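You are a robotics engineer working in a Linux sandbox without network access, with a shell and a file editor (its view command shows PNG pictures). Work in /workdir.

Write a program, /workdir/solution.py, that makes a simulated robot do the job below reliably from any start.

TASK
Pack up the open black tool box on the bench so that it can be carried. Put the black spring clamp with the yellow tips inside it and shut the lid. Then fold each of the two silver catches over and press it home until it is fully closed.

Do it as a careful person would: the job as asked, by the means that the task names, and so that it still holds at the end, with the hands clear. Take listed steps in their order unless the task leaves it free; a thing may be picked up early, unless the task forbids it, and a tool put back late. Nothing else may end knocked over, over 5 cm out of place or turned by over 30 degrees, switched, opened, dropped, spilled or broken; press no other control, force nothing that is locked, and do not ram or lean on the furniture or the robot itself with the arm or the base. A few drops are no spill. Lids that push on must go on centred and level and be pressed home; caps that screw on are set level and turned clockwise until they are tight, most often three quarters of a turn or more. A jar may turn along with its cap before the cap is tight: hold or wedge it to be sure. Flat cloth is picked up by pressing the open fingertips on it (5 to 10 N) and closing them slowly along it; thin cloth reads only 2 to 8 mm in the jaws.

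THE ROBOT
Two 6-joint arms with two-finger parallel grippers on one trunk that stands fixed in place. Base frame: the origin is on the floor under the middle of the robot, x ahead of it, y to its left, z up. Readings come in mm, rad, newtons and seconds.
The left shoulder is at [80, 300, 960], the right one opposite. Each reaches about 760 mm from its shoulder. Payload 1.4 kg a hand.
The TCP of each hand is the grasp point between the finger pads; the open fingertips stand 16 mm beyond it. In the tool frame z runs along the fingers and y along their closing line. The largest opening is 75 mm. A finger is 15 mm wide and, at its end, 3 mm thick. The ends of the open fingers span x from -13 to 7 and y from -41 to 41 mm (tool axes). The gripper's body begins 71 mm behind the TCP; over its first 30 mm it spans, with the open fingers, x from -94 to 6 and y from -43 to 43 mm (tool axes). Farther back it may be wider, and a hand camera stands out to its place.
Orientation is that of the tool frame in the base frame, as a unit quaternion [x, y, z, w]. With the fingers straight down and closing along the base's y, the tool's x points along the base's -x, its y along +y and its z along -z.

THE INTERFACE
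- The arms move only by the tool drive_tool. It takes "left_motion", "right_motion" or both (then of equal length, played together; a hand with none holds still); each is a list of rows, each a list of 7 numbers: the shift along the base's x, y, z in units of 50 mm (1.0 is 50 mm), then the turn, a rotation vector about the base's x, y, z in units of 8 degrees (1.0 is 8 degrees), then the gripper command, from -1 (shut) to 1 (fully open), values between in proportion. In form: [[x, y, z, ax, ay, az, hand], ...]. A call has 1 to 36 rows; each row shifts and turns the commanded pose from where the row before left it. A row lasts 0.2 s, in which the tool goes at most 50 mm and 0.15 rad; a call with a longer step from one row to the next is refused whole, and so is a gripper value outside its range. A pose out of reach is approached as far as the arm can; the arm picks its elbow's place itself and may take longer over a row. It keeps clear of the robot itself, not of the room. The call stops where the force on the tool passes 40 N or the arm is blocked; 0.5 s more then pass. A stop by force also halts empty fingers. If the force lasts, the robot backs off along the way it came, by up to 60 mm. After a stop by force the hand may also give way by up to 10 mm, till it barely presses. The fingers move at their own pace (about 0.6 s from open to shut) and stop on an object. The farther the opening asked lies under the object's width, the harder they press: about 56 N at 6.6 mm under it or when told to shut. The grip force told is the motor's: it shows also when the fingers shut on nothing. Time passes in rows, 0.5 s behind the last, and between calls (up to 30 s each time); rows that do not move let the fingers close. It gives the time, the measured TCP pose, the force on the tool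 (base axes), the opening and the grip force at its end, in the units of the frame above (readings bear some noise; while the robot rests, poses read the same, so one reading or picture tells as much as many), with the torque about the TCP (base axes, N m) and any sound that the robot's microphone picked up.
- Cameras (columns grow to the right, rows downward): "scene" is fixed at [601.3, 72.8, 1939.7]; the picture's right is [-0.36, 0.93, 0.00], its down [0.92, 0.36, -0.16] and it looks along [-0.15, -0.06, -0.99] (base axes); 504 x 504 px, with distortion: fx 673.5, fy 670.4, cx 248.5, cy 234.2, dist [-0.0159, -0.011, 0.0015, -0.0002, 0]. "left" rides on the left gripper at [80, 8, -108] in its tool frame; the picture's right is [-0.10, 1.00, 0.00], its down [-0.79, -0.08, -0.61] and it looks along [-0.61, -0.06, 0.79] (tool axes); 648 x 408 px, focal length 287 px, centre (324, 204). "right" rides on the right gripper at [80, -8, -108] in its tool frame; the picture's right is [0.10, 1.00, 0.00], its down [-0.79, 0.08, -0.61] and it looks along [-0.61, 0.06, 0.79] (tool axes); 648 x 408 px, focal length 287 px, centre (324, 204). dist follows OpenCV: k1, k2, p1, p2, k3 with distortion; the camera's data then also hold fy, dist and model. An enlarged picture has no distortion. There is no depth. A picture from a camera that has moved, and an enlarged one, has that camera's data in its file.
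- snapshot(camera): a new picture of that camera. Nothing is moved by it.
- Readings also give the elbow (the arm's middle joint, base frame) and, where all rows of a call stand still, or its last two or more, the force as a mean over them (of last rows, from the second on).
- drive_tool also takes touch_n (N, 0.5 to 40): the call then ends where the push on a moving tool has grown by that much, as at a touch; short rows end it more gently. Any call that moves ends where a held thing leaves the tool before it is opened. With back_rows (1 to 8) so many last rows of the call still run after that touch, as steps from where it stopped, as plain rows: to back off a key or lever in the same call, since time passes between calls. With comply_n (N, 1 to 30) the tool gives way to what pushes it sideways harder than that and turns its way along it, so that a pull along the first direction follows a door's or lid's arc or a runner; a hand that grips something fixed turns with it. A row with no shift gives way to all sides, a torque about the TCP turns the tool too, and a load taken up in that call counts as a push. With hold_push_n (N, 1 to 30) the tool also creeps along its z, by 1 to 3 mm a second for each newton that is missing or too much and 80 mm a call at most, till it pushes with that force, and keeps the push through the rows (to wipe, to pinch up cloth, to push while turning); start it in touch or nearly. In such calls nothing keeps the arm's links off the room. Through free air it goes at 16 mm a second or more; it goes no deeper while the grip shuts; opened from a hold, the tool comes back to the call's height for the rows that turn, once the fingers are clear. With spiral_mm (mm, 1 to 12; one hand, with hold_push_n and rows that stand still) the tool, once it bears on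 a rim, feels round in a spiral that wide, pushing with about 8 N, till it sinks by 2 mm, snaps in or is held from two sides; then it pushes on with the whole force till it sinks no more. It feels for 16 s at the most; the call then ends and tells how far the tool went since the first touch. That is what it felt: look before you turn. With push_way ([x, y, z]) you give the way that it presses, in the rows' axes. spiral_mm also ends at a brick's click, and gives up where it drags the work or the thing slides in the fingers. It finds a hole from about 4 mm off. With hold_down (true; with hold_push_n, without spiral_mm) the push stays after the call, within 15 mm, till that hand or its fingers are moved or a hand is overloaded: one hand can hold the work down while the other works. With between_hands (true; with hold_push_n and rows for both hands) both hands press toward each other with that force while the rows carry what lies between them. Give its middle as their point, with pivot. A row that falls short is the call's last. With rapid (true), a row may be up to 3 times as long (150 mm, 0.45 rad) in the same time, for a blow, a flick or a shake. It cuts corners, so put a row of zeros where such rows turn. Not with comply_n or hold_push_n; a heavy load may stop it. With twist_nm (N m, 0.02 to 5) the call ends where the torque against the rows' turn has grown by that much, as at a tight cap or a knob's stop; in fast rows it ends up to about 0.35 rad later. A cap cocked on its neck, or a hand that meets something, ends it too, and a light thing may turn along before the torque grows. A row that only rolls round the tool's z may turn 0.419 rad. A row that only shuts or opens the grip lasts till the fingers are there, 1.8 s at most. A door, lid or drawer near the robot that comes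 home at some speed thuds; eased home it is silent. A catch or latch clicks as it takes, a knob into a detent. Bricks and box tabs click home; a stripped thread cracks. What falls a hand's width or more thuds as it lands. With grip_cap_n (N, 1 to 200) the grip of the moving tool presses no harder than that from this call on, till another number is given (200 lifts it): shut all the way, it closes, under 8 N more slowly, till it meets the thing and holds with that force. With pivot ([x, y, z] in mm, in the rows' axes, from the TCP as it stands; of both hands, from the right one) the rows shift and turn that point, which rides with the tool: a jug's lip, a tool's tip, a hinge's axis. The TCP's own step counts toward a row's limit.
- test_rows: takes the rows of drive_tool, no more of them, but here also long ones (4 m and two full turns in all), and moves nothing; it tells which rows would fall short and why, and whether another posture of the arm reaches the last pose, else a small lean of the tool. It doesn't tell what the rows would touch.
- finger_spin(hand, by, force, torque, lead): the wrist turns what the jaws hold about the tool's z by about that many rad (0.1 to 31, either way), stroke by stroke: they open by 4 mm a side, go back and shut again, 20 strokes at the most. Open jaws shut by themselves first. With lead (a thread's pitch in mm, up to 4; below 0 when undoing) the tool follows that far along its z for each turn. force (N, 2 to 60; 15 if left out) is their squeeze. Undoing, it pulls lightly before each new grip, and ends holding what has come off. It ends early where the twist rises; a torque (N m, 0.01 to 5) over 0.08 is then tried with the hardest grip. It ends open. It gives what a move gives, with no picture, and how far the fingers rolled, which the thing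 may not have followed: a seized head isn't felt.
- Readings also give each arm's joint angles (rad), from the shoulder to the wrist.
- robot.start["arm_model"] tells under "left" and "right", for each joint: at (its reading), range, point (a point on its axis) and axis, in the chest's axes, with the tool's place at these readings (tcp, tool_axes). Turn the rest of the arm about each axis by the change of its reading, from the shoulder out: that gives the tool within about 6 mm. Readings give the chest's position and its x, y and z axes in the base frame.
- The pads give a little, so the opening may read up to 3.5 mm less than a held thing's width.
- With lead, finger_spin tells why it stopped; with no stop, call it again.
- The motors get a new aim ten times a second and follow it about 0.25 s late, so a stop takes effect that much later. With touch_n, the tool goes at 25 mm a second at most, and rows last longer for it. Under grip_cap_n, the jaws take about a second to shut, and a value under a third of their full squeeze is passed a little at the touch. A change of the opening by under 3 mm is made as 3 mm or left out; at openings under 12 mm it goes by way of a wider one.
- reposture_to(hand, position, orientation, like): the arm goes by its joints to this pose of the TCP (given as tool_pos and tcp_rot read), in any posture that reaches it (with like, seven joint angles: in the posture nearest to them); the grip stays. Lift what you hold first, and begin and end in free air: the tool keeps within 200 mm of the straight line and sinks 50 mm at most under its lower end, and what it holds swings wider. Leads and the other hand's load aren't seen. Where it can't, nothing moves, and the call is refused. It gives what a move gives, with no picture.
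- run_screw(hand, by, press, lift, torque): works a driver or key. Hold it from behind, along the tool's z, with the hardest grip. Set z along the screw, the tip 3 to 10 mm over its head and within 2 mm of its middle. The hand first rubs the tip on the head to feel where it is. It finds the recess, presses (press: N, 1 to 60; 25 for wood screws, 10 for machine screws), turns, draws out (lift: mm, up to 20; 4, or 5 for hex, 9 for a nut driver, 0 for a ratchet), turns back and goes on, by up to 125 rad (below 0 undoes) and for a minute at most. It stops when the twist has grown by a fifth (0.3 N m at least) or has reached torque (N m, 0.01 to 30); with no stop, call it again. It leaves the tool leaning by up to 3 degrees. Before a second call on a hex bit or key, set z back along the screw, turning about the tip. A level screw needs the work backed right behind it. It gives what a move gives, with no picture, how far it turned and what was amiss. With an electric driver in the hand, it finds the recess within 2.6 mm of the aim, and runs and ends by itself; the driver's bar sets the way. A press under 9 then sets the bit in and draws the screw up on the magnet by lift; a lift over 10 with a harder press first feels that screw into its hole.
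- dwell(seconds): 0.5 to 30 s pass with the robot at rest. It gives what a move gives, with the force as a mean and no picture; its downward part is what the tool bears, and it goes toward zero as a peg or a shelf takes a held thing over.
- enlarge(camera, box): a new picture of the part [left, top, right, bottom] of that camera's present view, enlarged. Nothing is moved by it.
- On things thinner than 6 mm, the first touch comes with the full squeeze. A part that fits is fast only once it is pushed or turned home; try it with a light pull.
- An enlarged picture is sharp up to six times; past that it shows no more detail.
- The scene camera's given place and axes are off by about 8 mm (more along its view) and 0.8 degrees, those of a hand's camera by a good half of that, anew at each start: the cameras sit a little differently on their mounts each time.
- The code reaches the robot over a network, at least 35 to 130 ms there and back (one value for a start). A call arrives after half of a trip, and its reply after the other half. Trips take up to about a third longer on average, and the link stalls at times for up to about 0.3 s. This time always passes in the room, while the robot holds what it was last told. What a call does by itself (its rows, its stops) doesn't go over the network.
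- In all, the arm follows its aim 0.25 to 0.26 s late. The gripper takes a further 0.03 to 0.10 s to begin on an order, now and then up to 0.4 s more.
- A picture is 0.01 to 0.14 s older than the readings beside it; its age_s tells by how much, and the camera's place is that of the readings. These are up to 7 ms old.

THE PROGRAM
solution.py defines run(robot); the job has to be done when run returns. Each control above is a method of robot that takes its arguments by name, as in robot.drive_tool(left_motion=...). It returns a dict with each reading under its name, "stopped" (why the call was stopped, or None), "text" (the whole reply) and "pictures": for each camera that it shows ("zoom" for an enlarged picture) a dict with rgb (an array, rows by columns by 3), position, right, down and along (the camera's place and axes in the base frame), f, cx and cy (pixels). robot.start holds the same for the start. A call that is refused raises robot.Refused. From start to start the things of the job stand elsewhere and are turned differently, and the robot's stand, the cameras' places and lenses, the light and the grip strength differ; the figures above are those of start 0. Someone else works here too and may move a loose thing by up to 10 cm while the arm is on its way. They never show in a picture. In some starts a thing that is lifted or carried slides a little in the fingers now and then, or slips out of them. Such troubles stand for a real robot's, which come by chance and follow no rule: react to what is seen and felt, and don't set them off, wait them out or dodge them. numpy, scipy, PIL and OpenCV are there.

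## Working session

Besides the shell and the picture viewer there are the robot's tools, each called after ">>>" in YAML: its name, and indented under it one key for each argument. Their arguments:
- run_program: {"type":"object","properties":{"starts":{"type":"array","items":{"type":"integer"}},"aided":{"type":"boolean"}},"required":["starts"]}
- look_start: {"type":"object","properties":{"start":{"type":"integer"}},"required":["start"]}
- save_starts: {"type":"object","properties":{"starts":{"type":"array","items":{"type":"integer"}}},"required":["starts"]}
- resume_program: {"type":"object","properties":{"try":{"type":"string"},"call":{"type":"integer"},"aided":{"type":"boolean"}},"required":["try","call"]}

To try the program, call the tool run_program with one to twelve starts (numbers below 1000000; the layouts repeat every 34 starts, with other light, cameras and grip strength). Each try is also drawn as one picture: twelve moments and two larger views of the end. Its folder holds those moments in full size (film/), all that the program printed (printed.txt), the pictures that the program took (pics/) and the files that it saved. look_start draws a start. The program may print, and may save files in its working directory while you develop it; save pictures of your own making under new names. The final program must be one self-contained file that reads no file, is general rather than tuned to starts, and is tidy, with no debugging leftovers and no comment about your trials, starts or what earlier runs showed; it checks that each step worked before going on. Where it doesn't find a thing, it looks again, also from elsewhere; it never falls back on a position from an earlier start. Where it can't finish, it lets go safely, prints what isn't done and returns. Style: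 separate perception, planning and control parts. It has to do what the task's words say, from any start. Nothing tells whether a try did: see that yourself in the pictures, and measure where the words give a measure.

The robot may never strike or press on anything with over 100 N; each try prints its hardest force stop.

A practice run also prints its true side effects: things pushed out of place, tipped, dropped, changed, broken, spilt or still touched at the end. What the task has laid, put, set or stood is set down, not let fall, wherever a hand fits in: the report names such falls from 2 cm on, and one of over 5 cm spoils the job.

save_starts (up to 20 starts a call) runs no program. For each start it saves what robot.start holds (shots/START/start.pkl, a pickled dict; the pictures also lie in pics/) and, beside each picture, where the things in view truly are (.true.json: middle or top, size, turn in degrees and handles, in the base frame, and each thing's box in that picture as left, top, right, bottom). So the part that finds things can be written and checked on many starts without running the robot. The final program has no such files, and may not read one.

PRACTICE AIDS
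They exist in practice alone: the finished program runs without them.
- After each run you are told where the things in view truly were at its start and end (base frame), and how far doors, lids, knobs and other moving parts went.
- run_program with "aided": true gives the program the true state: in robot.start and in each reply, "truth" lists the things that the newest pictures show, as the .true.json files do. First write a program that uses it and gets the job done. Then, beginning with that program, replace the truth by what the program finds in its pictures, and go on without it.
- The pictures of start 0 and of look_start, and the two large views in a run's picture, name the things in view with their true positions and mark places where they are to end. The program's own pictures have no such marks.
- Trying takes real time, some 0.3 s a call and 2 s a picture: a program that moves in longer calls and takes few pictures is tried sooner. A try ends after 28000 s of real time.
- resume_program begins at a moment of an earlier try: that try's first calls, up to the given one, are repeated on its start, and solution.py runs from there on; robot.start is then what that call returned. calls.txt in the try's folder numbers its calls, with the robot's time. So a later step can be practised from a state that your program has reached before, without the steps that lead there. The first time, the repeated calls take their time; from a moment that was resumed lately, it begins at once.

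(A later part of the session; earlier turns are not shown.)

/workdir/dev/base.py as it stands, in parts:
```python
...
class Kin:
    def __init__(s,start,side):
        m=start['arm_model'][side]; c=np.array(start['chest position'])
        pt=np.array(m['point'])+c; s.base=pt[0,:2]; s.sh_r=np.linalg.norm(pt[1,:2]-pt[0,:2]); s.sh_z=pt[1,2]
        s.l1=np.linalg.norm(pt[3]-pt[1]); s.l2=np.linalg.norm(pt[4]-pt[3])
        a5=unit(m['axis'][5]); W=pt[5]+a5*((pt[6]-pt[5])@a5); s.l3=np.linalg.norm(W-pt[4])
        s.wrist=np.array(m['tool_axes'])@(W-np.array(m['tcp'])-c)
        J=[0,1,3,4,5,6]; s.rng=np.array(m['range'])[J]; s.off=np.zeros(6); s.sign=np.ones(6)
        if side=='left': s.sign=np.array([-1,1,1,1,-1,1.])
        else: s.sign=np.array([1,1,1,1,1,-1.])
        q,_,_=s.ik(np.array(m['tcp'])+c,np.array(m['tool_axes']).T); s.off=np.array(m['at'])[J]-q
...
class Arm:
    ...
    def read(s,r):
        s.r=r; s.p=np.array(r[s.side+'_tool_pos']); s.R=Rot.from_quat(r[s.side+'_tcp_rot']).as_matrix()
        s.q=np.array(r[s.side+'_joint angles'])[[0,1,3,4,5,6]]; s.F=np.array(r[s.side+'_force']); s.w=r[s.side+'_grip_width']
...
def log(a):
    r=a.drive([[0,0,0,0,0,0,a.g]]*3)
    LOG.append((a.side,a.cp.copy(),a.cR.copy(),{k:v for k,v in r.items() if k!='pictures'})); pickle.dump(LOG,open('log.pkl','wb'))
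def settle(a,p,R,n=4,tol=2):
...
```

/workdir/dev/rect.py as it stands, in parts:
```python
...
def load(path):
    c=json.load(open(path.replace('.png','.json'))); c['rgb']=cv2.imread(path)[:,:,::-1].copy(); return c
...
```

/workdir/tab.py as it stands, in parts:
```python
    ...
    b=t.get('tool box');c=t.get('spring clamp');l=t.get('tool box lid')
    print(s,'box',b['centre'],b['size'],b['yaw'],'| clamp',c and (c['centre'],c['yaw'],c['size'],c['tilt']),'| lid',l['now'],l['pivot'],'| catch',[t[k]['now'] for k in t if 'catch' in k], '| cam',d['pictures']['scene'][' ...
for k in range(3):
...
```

View /workdir/pics/m.png

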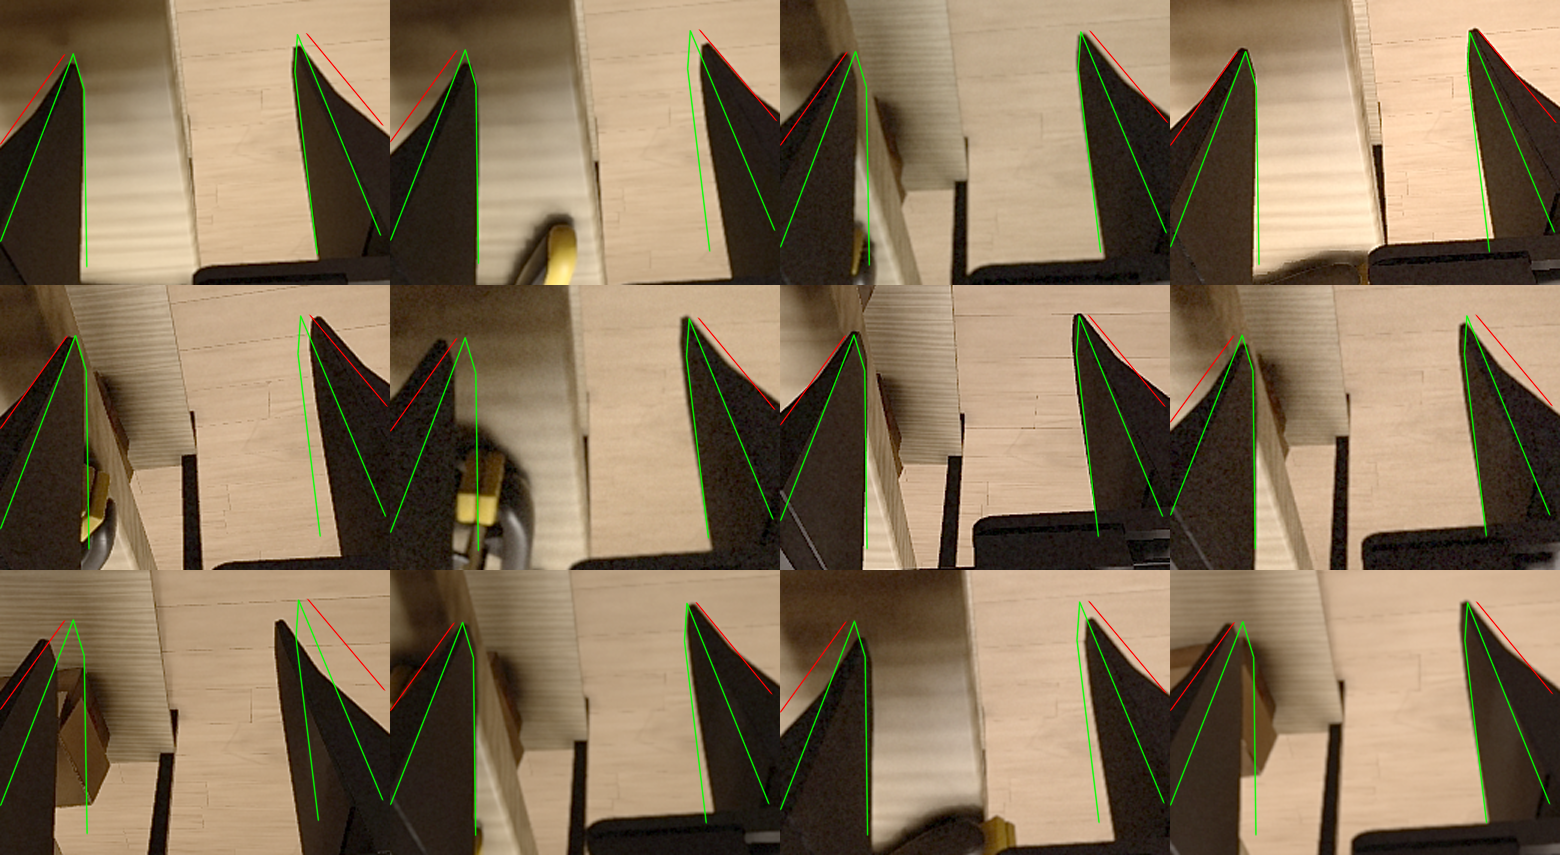

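```bash
mkdir -p /workdir/src; cd /workdir/src
cat > p0_geometry.py <<'E'
"""Packs the tool box: clamp in, lid shut, both catches folded over and pressed home.

Lengths are in mm. The box frame has its origin on the bench under the middle of the box,
x along the box, y toward the catches and z up. The clamp frame has its origin on the bench
under the clamp's rivet and x toward the jaws.
"""
import cv2
import numpy as np
from scipy.spatial.transform import Rotation

# =============================================================================== geometry

X, Y, Z = np.eye(3)


def unit(v):
    v = np.asarray(v, float)
    return v / np.maximum(np.linalg.norm(v, axis=-1, keepdims=True), 1e-12)


def dot(a, b):
    return (a * b).sum(-1)


def turn(vector):
    """The rotation matrix of a rotation vector (rad)."""
    return Rotation.from_rotvec(vector).as_matrix()


def turn_vector(matrix):
    return Rotation.from_matrix(matrix).as_rotvec()


def grid(*axes):
    """All combinations of the given values, one in each row."""
    return np.stack([a.ravel() for a in np.meshgrid(*axes, indexing="ij")], -1).astype(float)


def resample(corners, spacing):
    """Evenly spaced points along a polyline, and its direction at each."""
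    corners = np.asarray(corners, float)
    ends = np.r_[0, np.cumsum(np.linalg.norm(np.diff(corners[:, :3], axis=0), axis=1))]
    count = max(1, round(ends[-1] / spacing))
    at = (np.arange(count) + 0.5) * ends[-1] / count
    points = np.stack([np.interp(at, ends, column) for column in corners.T], -1)
    return points, unit(np.diff(corners[:, :3], axis=0))[np.searchsorted(ends, at) - 1]


class Pose:
    """A position and an orientation, or an array of them."""

    def __init__(self, position=(0, 0, 0), axes=np.eye(3)):
        self.p = np.asarray(position, float)
        self.R = np.asarray(axes, float)

    @staticmethod
    def flat(x, y, z, yaw):
        return Pose((x, y, z), turn(yaw * Z))

    @property
    def yaw(self):
        return np.arctan2(self.R[..., 1, 0], self.R[..., 0, 0])

    def at(self, point):
        """One local point, in outer coordinates."""
        return self.p + (self.R @ np.asarray(point, float)[..., None])[..., 0]

    def place(self, points):
        """A list of local points, in outer coordinates."""
        return self.p[..., None, :] + np.asarray(points, float) @ np.swapaxes(self.R, -1, -2)

    def local(self, points):
        return (points - self.p) @ self.R

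    def __matmul__(self, inner):
        return Pose(self.at(inner.p), self.R @ inner.R)

    def __getitem__(self, index):
        return Pose(self.p[index], np.broadcast_to(self.R, self.p.shape + (3,))[index])

    def inverse(self):
        back = np.swapaxes(self.R, -1, -2)
        return Pose(-(back @ self.p[..., None])[..., 0], back)

    def shifted(self, shift):
        return Pose(self.p + shift, self.R)

    def nudged(self, change):
        """Shifted by change[:3] and turned on the spot by change[3:], both in outer axes."""
        return Pose(self.p + change[..., :3], turn(change[..., 3:]) @ self.R)

    def change_to(self, other):
        return np.r_[other.p - self.p, turn_vector(other.R @ self.R.T)]


E
cat > p1_shapes.py <<'E'
# ================================================================================= shapes

BENCH_HEIGHT = 860.0
BOX_HALF_LENGTH, BOX_HALF_WIDTH, BOX_HEIGHT, BOX_WALL, BOX_FLOOR = 200.0, 104.0, 123.0, 6.0, 5.0
LID_HINGE, LID_DEPTH, LID_HEIGHT, LID_OPEN = (0.0, -106.0, 124.0), 210.0, 50.0, 105.0
CATCH_PLACES, CATCH_HINGE = (-112.0, 112.0), (107.0, 91.0)
CATCH_HALF_WIDTH, CATCH_LENGTH, CATCH_FACE, CATCH_OPEN = 16.0, 62.0, 8.0, 100.0
FULL_OPENING = 75.0
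FINGERTIP = np.array([0.0, 0.0, 16.0])

# A finger's sections: tool z, lowest tool x and thickness. Its other edge runs straight at x = 7.
FINGER = np.array([(16, -8, 3), (6, -16, 4), (-6, -26, 6), (-18, -37, 8), (-30, -47, 11),
                   (-43, -65, 14), (-52, -96, 17), (-66, -96, 21)], float)

# Middle lines of one half of the clamp: x, y, z, half width, half height.
CLAMP_ARM = np.array([(-62, 34, 12, 5, 8), (-40, 28, 12, 7, 9), (-15, 22, 12, 7, 9), (5, 20, 12, 6.5, 9),
                      (33, 19.5, 12, 6.5, 9), (47, 15.5, 12, 6.5, 9)], float)
CLAMP_SLEEVE = np.array([(-84, 41, 12, 6, 9), (-39, 38, 12, 6.5, 9)], float)
CLAMP_JAWS = np.array([(49, 0, 12, 8, 10), (69, 0, 12, 8, 10)], float)
MIRROR = np.array([1, -1, 1, 1, 1])


def lid_pose(box, angle):
    """The lid's frame: origin on the hinge, y toward its front edge, z out of its top."""
    return box @ Pose(LID_HINGE, turn(np.radians(angle) * X))


def catch_pose(box, place, angle):
    """A catch's frame: origin on its hinge, z along the plate, y out of the face that is pressed."""
    return box @ Pose((place, *CATCH_HINGE), turn(-np.radians(angle) * X))


def finger_points(opening):
    """Points on the outer faces of both fingers, in the tool frame."""
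    return np.array([(x, side * (opening / 2 + thickness), z)
                     for side in (-1, 1) for z, low, thickness in FINGER
                     for x in np.linspace(low, 7, int((7 - low) / 18) + 2)])


def clamp_balls():
    """The clamp as balls (x, y, z, radius) in its own frame."""
    lines = (CLAMP_ARM, CLAMP_ARM * MIRROR, CLAMP_SLEEVE, CLAMP_SLEEVE * MIRROR, CLAMP_JAWS)
    balls = np.vstack([resample(line, 10)[0][:, :4] for line in lines])
    return np.vstack([balls, [(0, y, 12, 10) for y in (-8, 0, 8)]])


E
cat > p2_vision.py <<'E'
# ============================================================================= perception

SHADE, YELLOW = 0, 1


class View:
    """A picture with its camera. Its two maps are low on dark things and low on yellow things."""

    def __init__(self, picture, pose=None):
        axes = np.column_stack([picture["right"], picture["down"], picture["along"]])
        self.pose = pose or Pose(picture["position"], Rotation.from_matrix(axes).as_matrix())
        self.focus = np.array([picture["f"], picture.get("fy", picture["f"])])
        self.centre = np.array([picture["cx"], picture["cy"]]) - 0.5
        self.distortion = picture.get("dist")
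        rgb = cv2.GaussianBlur(np.asarray(picture["rgb"], np.float32), (0, 0), 0.8)
        red, green, blue = cv2.split(rgb)
        self.maps = np.dstack([np.log(rgb.mean(2) + 12),
                               -3 * (np.minimum(red, green) - blue) / (np.maximum(red, green) + 40)])
        self.usable = np.ones(red.shape, np.uint8)

    def project(self, points, pose=None):
        """Pixel places of points; those behind the camera land far outside the picture."""
        seen = (pose or self.pose).local(points)
        flat = seen[..., :2] / np.maximum(seen[..., 2:], 1.0)
        if self.distortion is not None:
            k1, k2, p1, p2, k3 = self.distortion
            x, y = np.moveaxis(np.clip(flat, -1, 1), -1, 0)
            r = x * x + y * y
            bend = k1 * r + k2 * r ** 2 + k3 * r ** 3
            flat = flat + np.stack([x * bend + 2 * p1 * x * y + p2 * (r + 2 * x * x),
                                    y * bend + 2 * p2 * x * y + p1 * (r + 2 * y * y)], -1)
        return np.clip(self.centre + self.focus * flat, -2e4, 2e4)

    def hide(self, points):
        """Leaves the part of the picture that these points enclose out of all fits."""
        ahead = points[self.pose.local(points)[:, 2] > 10]
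        if len(ahead) > 2:
            outline = cv2.convexHull(self.project(ahead).astype(np.int32))
            cv2.fillConvexPoly(self.usable, outline, 0)
            cv2.polylines(self.usable, [outline], True, 0, 14)

    def shows(self, pixels):
        height, width = self.usable.shape
        u, v = np.moveaxis(np.round(pixels).astype(int), -1, 0)
        inside = (u > 2) & (v > 2) & (u < width - 3) & (v < height - 3)
        return inside & (self.usable[v.clip(0, height - 1), u.clip(0, width - 1)] > 0)


def sample(image, pixels):
    """Values of an image at a two-dimensional array of pixel places."""
    return cv2.remap(image, pixels.astype(np.float32), None, cv2.INTER_LINEAR, borderMode=cv2.BORDER_REPLICATE)


class Edges:
    """Points on edges of a thing. Toward `outward` the edge's map rises; if not `signed`, it may also fall."""

    def __init__(self, points, tangents, outward, channel=SHADE, signed=True):
        self.points, self.tangents = points, tangents
        self.outward = np.broadcast_to(outward, points.shape)
        self.channel = np.broadcast_to(channel, len(points))
        self.signed = np.broadcast_to(signed, len(points))

    def columns(self):
        return self.points, self.tangents, self.outward, self.channel, self.signed

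    def __getitem__(self, index):
        return Edges(*(column[index] for column in self.columns()))

    @staticmethod
    def join(parts):
        return Edges(*map(np.concatenate, zip(*(part.columns() for part in parts))))

    def placed(self, pose):
        return Edges(pose.place(self.points), self.tangents @ pose.R.T, self.outward @ pose.R.T,
                     self.channel, self.signed)

    def normals(self, view, camera):
        """Unit vectors across the edges in the picture, pointing outward."""
        pixels = view.project(self.points, camera)
        across = unit(view.project(self.points + self.tangents, camera) - pixels)[:, ::-1] * [1, -1]
        side = dot(across, view.project(self.points + self.outward, camera) - pixels)
        return across * np.where(side < 0, -1, 1)[:, None]


class Fit:
    """How a model lies on a picture: its parameters, their covariance and the share of its edges found."""

    def __init__(self, x, covariance, support, count):
        self.x, self.covariance, self.support, self.count = x, covariance, support, count


def edge_offsets(view, edges, pixels, normals, reach):
    """For each edge point, how far across it the best matching edge lies, and how strong that is (0 to 1)."""
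    steps = np.arange(-reach - 2, reach + 3.0)
    places = pixels[:, None] + steps[:, None] * normals[:, None]
    profiles = sample(view.maps, places)[np.arange(len(pixels)), :, edges.channel]
    slope = (profiles[:, 2:] - profiles[:, :-2]) / 2
    slope = np.where(edges.signed[:, None], slope, np.abs(slope))
    before, here, after = slope[:, :-2], slope[:, 1:-1], slope[:, 2:]
    strength = np.clip(here / 0.12, 0, None) * (here >= before) * (here > after) * view.shows(places[:, 2:-2])
    best = np.argmax(np.sqrt(strength) * np.exp(-(steps[2:-2] / (reach + 1)) ** 2), axis=1)
    pick = np.arange(len(pixels)), best
    between = 0.5 * (before - after)[pick] / np.minimum((before - 2 * here + after)[pick], -1e-6)
    return steps[2:-2][best] + between.clip(-1, 1), np.minimum(strength[pick], 1)


def refine(view, edges_for, camera_for, spread, x, reaches):
    """Moves the parameters x until the model's edges lie on the picture's; `spread` is their prior."""
    fit = Fit(x, np.diag(spread ** 2), 0.0, 0)
    for reach in reaches:
        camera = camera_for(x)
        edges = edges_for(camera)
        edges = edges[view.shows(view.project(edges.points, camera))]
        if len(edges.points) < 12:
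            return Fit(x, np.diag(spread ** 2), 0.0, 0)
        pixels, normals = view.project(edges.points, camera), edges.normals(view, camera)
        offsets, strength = edge_offsets(view, edges, pixels, normals, reach)
        slopes = np.stack([dot(view.project(edges.points, camera_for(x + step)) - pixels, normals)
                           for step in np.diag(spread / 100)], -1) * 100
        step = np.zeros(len(x))
        for width in (reach, reach / 2, reach / 4):
            weights = 0.25 * strength / (1 + ((offsets - slopes @ step) / max(width, 0.8)) ** 2) ** 2
            information = slopes.T @ (slopes * weights[:, None]) + np.eye(len(x))
            step = np.linalg.solve(information, slopes.T @ (weights * offsets) - x / spread)
        x = x + step * spread
        support = np.mean(np.minimum(2 * strength, 1) * np.exp(-((offsets - slopes @ step) / 2) ** 2))
        fit = Fit(x, np.linalg.inv(information) * np.outer(spread, spread), support, len(offsets))
    return fit


def fit_model(view, edges_for, camera_for, spread, tries=5):
    """Lays a model on a picture. camera_for(x) gives the camera in the model's frame for parameters x."""
    spread = np.asarray(spread, float)
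    camera = camera_for(0 * spread)
    edges = edges_for(camera)
    edges = edges[edges.signed & view.shows(view.project(edges.points, camera))]
    starts = [0 * spread]
    if len(edges.points) >= 12:
        edges = edges[::max(1, len(edges.points) // 120)]
        blurred = cv2.GaussianBlur(view.maps, (0, 0), 4.0)
        across = 5 * edges.normals(view, camera)
        guesses = np.random.default_rng(0).normal(size=(3000, len(spread))) * spread
        cameras = camera_for(guesses)
        pixels = view.project(edges.points, Pose(cameras.p[:, None], cameras.R))
        rise = (sample(blurred, pixels + across) - sample(blurred, pixels - across))
        rise = rise[:, np.arange(len(across)), edges.channel] * view.shows(pixels)
        starts += list(guesses[np.argsort(-np.tanh(rise / 0.5).mean(1))[:tries]])
    fits = [refine(view, edges_for, camera_for, spread, x, (12, 8, 5, 3, 3)) for x in starts]
    return max(fits, key=lambda fit: fit.support * fit.count - np.sum((fit.x / spread) ** 2))


def finger_edges(opening):
    """The outline of both fingers as the hand camera sees it, in the tool frame."""
    parts = []
    for side in (-1, 1):
        inner = side * opening / 2
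        tip = [(7, inner, 16), (7, inner + 3 * side, 16)]
        slant = [(7, inner, 16)] + [(low, inner, z) for z, low, _ in FINGER[:5]]
        back = [(7, inner + side * thickness, z) for z, _, thickness in FINGER]
        for line, outward, spacing in ((tip, Z, 0.7), (slant, -side * Y, 2.5), (back, side * Y, 3.0)):
            parts.append(Edges(*resample(line, spacing), outward))
    return Edges.join(parts)


def rounded_ring(half_x, low_y, high_y, radius, z):
    """Points round a level rectangle with round corners."""
    corners = ((half_x - radius, high_y - radius), (radius - half_x, high_y - radius),
               (radius - half_x, low_y + radius), (half_x - radius, low_y + radius))
    ring = [(x + radius * np.cos(a), y + radius * np.sin(a), z)
            for quarter, (x, y) in enumerate(corners) for a in np.pi / 2 * (quarter + np.linspace(0, 1, 4))]
    return np.vstack([ring, resample(ring + ring[:1], 25)[0]])


def plate_edges(x, half_width, y, low, high, signed):
    """The rim of a bright upright plate that faces along y."""
    corners = np.array([(x - half_width, y, low), (x + half_width, y, low), (x + half_width, y, high),
                        (x - half_width, y, high), (x - half_width, y, low)])
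    points, tangents = resample(corners, 5)
    return Edges(points, tangents, np.cross(tangents, Y), SHADE, signed)


class BoxLook:
    """The edges that the box shows to a camera, in the box frame."""

    def __init__(self, view, lid, catches):
        self.view, self.lid, self.catches = view, lid_pose(Pose(), lid), catches
        body = [rounded_ring(BOX_HALF_LENGTH - inset, inset - BOX_HALF_WIDTH, BOX_HALF_WIDTH - inset, 16 - inset, z)
                for inset, z in ((4, 1), (0, 6), (0, BOX_HEIGHT))]
        cover = [rounded_ring(BOX_HALF_LENGTH - inset, 2 + inset, LID_DEPTH - inset, 16 - inset, z)
                 for inset, z in ((0, 0), (0, LID_HEIGHT - 8), (2.5, LID_HEIGHT - 2.5), (8, LID_HEIGHT))]
        self.solids = np.vstack(body), self.lid.place(np.vstack(cover))

    def outline(self, solid, camera):
        solid = solid[camera.local(solid)[:, 2] > 15]
        if len(solid) < 3:
            return None
        pixels = self.view.project(solid, camera).astype(np.float32)
        order = cv2.convexHull(pixels, returnPoints=False)[:, 0]
        return solid[np.r_[order, order[0]]], pixels[order]

    def __call__(self, camera):
        parts = []
        outlines = [outline for outline in (self.outline(solid, camera) for solid in self.solids) if outline]
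        for corners, own in outlines:
            points, tangents = resample(corners, 8)
            outward = unit(np.cross(tangents, points - camera.p))
            outward *= np.sign(dot(outward, points - corners.mean(0)))[:, None]
            beside = self.view.project(points + 5 * outward, camera)
            free = [all(polygon is own or cv2.pointPolygonTest(polygon, tuple(pixel), False) < 0
                        for _, polygon in outlines) for pixel in beside]
            parts.append(Edges(points, tangents, outward)[np.array(free)])
        for place, angle in zip(CATCH_PLACES, self.catches):
            if self.lid.local(camera.p)[1] > LID_DEPTH + 30:
                parts.append(plate_edges(place, 20, LID_DEPTH + 6, -8, 26, True).placed(self.lid))
            catch = catch_pose(Pose(), place, angle)
            face = CATCH_FACE if catch.local(camera.p)[1] > CATCH_FACE else CATCH_FACE - 3
            parts.append(plate_edges(0, CATCH_HALF_WIDTH, face, 0, CATCH_LENGTH, False).placed(catch))
        return Edges.join(parts)


def tube_edges(line, camera, channel, ends):
    """The outline of a level tube of elliptic section."""
    rows, tangents = resample(line, 3.5)
    centres, half_width, half_height = rows[:, :3], rows[:, 3:4], rows[:, 4:5]
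    sideways = np.cross(Z, tangents)
    normal = unit(np.cross(tangents, centres - camera.p))
    a, b = half_width * dot(normal, sideways)[:, None], half_height * normal[:, 2:]
    offset = (a * half_width * sideways + b * half_height * Z) / np.hypot(a, b)
    parts = [Edges(centres + side * offset, tangents, side * normal, channel) for side in (-1, 1)]
    for end, side in ((0, -1), (-1, 1)) if ends else ():
        points = line[end, :3] + np.linspace(-0.5, 0.5, 4)[:, None] * offset[end]
        parts.append(Edges(points, np.tile(unit(offset[end]), (4, 1)), side * tangents[end], channel))
    return Edges.join(parts)


def clamp_edges(camera):
    """The edges that the clamp shows to a camera, in the clamp frame."""
    return Edges.join([tube_edges(CLAMP_ARM[1:] * side, camera, SHADE, False) for side in (1, MIRROR)]
                      + [tube_edges(line, camera, YELLOW, True)
                         for line in (CLAMP_SLEEVE, CLAMP_SLEEVE * MIRROR, CLAMP_JAWS)])


E
python3 - <<'E'
s=open('/workdir/src/p0_geometry.py').read()
s=s.replace("""    def local(self, points):
        return (points - self.p) @ self.R
""","""    def local(self, points):
        \"\"\"Outer points, in local coordinates.\"\"\"
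        return (points - self.p) @ self.R
""")
open('/workdir/src/p0_geometry.py','w').write(s)
E
cd ../dev; cat > dv.py <<'E'
import glob,json,pickle,time
exec(''.join(open(f).read() for f in sorted(glob.glob('/workdir/src/p*.py'))))
np.set_printoptions(precision=1,suppress=True,linewidth=200)
def loadpic(path):
    c=json.load(open(path.replace('.png','.json'))); c['rgb']=cv2.imread(path)[:,:,::-1].copy(); return c
def things(s): return {x['name']:x for x in json.load(open(f'/workdir/shots/{s}/pics/000_scene.true.json'))['things']}
def start(s): return pickle.load(open(f'/workdir/shots/{s}/start.pkl','rb'))
def draw(pic,view,edges,cam,sc=1.5,crop=None,text='',gamma=.6):
    im=cv2.resize((255*(pic['rgb']/255.)**gamma).astype(np.uint8),None,fx=sc,fy=sc,interpolation=cv2.INTER_CUBIC)
    px=view.project(edges.points,cam); ok=view.shows(px); e=edges[ok]; px=px[ok]
    if len(px):
      off,st=edge_offsets(view,e,px,e.normals(view,cam),3)
      for p,o,s in zip(px,off,st):
        cv2.circle(im,tuple(np.round(((p+.5)*sc-.5)*16).astype(int).tolist()),18,(0,255,0) if abs(o)<1.5 and s>.2 else (255,0,0),-1,cv2.LINE_AA,4)
    if crop is not None:
        x0,y0,x1,y1=[int(c*sc) for c in crop]; im=np.pad(im,((600,600),(600,600),(0,0)))[y0+600:y1+600,x0+600:x1+600].copy()
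    cv2.putText(im,text,(4,14),0,.45,(0,255,255)); return im
def sheet(ims,nc,path='/workdir/pics/m.png'):
    h=max(i.shape[0] for i in ims); w=max(i.shape[1] for i in ims)
    ims=[np.pad(i,((0,h-i.shape[0]),(0,w-i.shape[1]),(0,0))) for i in ims]; ims+=[0*ims[0]]*(-len(ims)%nc)
    cv2.imwrite(path,np.vstack([np.hstack(ims[i:i+nc]) for i in range(0,len(ims),nc)])[:,:,::-1])
def deg(x): x=np.array(x,float); x[...,3:]=np.degrees(x[...,3:]); return x
E
cat > t.py <<'E'
from dv import *
ims=[];XS=[];OFF=[]
for s in range(34):
    st=start(s); pic=st['pictures']['left']; v=View(pic)
    tcp=Pose(st['left_tool_pos'],Rotation.from_quat(st['left_tcp_rot']).as_matrix()); m=tcp.inverse()@v.pose
    e=finger_edges(75); t=time.time()
    f=fit_model(v,lambda c:e,m.nudged,[4,4,4,.006,.006,.006]); XS.append(f.x)
    cam=m.nudged(f.x); px=v.project(e.points,cam); o,sg=edge_offsets(v,e,px,e.normals(v,cam),8); OFF.append(np.where(sg>.5,o,np.nan))
    if s%6==0: print(s,deg(f.x),round(f.support,2),f.count,time.time()-t); ims.append(draw(pic,v,e,cam,1.2,(110,150,560,350),str(s)))
print(deg(np.mean(XS,0)),deg(np.std(XS,0))); O=np.nanmedian(OFF,0); n=len(O)//2
print(np.c_[e.points[:n],O[:n],O[n:]][::2].T)
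sheet(ims,3)
E
python3 t.py
```

```text
0 [ 2.7  0.5  2.2 -0.1  0.1  0. ] 0.49 124 0.06071662902832031
6 [-3.   0.8  5.5 -0.1  0.1  0. ] 0.51 124 0.03978586196899414
12 [-4.4 -2.2  8.8 -0.   0.1  0. ] 0.54 124 0.04025435447692871
18 [ 1.4  0.1 -3.1 -0.   0.   0. ] 0.56 124 0.04096579551696777
24 [ 2.1  7.5  7.5 -0.1  0.1 -0.1] 0.54 124 0.04102325439453125
30 [ 0.9 -2.4  2.2  0.1  0.  -0. ] 0.46 124 0.040279388427734375
[-0.2  0.6  3.3 -0.   0.1 -0. ] [3.4 2.8 3.5 0.1 0.  0. ]
[[  7.    7.    5.7   0.7  -4.3  -8.8 -12.  -15.1 -18.3 -21.5 -24.7 -28.  -31.4 -34.8 -38.2 -41.4 -44.6   7.    7.    7.    7.    7.    7.    7.    7.    7.    7.    7.    7.    7.    7. ]
 [-37.9 -39.4 -37.5 -37.5 -37.5 -37.5 -37.5 -37.5 -37.5 -37.5 -37.5 -37.5 -37.5 -37.5 -37.5 -37.5 -37.5 -40.6 -41.2 -42.1 -43.1 -44.  -45.  -46.3 -47.7 -49.1 -50.5 -52.  -53.9 -55.6 -57.3]
 [ 16.   16.   16.   16.   16.   15.   11.    7.1   3.3  -0.6  -4.5  -8.2 -11.9 -15.6 -19.4 -23.2 -27.1  14.5   8.5   2.6  -3.4  -9.3 -15.2 -21.1 -26.9 -32.8 -38.6 -44.4 -50.1 -55.9 -61.7]
 [  0.1  -0.4   1.7   2.    1.4  -0.1   0.1   0.1   0.1  -0.2  -0.7  -1.1  -1.7  -2.1  -2.6  -3.1  -3.3  -1.6  -1.   -0.6  -0.6  -0.2   1.5   3.3   5.    6.7   7.7   3.9   0.2   2.3  -0.1]
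 [ -0.3  -1.6   1.2   1.3   1.   -0.    0.1   0.2   0.1  -0.2  -0.6  -0.9  -1.4  -2.   -2.5  -2.9  -3.   -2.6  -1.9  -1.5  -1.3  -1.    1.3   3.6   5.8   7.2   5.6   4.7   7.2   5.8   5. ]]
```

View /workdir/pics/m.png

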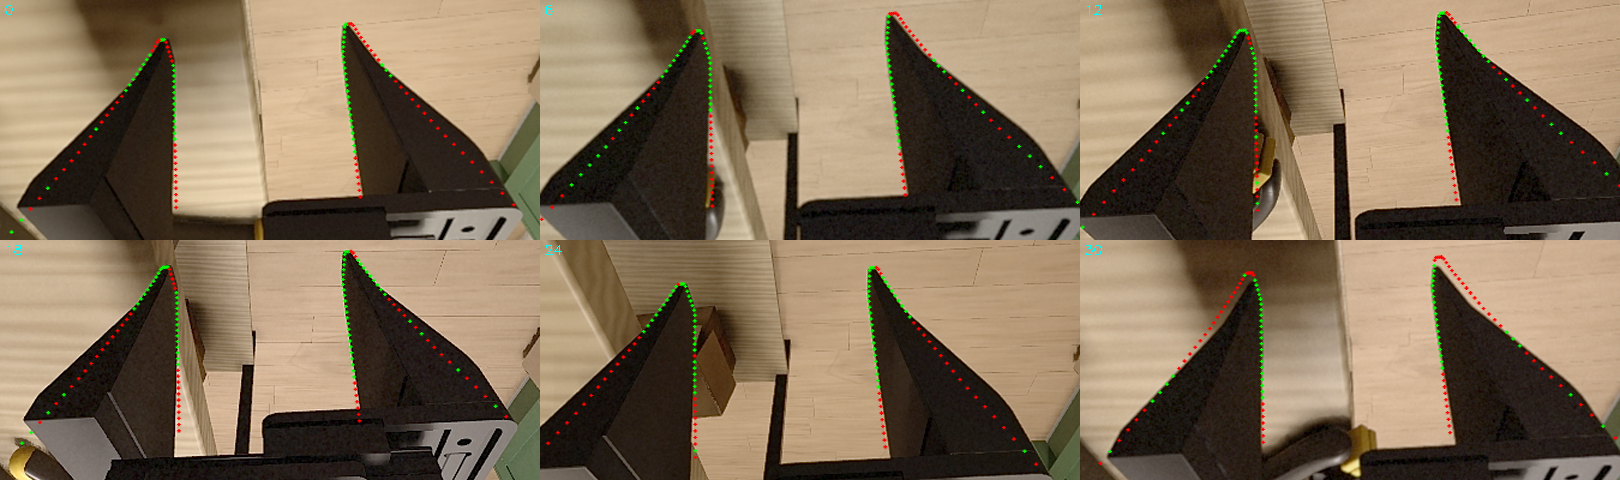

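```bash
cd /workdir; ls -la . dev src runs
```

```text
.:
total 48
drwxr-xr-x  8 agent agent 4096 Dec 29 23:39 .
drwxr-xr-x 22 root  root  4096 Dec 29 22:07 ..
drwxr-xr-x  2 agent agent 4096 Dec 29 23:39 dev
drwxr-xr-x  2 agent agent 4096 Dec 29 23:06 pics
drwxr-xr-x  9 agent agent 4096 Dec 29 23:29 runs
drwxr-xr-x 36 agent agent 4096 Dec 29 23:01 shots
-rw-r--r--  1 agent agent 8025 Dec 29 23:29 solution.py
drwxr-xr-x  2 agent agent 4096 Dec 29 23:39 src
drwxr-xr-x  3 agent agent 4096 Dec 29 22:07 start0
-rw-r--r--  1 agent agent  959 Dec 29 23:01 tab.py

dev:
total 60
drwxr-xr-x 2 agent agent 4096 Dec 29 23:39 .
drwxr-xr-x 8 agent agent 4096 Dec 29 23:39 ..
-rw-r--r-- 1 agent agent 5581 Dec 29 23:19 base.py
-rw-r--r-- 1 agent agent 1761 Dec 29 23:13 col.py
-rw-r--r-- 1 agent agent 1610 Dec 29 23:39 dv.py
-rw-r--r-- 1 agent agent 1499 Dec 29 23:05 e1.py
-rw-r--r-- 1 agent agent  882 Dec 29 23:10 e2.py
-rw-r--r-- 1 agent agent  982 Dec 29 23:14 e3.py
-rw-r--r-- 1 agent agent 2444 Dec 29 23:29 e4.py
-rw-r--r-- 1 agent agent 7342 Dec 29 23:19 lib.py
-rw-r--r-- 1 agent agent  598 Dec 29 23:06 mont.py
-rw-r--r-- 1 agent agent 1485 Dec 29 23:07 rect.py
-rw-r--r-- 1 agent agent  746 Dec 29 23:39 t.py

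runs:
total 36
drwxr-xr-x 9 agent agent 4096 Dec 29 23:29 .
drwxr-xr-x 8 agent agent 4096 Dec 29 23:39 ..
drwxr-xr-x 3 agent agent 4096 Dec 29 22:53 002_start1
drwxr-xr-x 4 agent agent 4096 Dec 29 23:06 004_start0
drwxr-xr-x 4 agent agent 4096 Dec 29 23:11 005_start0
drwxr-xr-x 4 agent agent 4096 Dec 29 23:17 006_start0
drwxr-xr-x 4 agent agent 4096 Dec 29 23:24 007_start0
drwxr-xr-x 4 agent agent 4096 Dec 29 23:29 008_start0
drwxr-xr-x 4 agent agent 4096 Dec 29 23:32 009_start0

src:
total 32
drwxr-xr-x 2 agent agent  4096 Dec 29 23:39 .
drwxr-xr-x 8 agent agent  4096 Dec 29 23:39 ..
-rw-r--r-- 1 agent agent  3172 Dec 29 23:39 p0_geometry.py
-rw-r--r-- 1 agent agent  2233 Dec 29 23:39 p1_shapes.py
-rw-r--r-- 1 agent agent 12841 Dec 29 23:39 p2_vision.py
```

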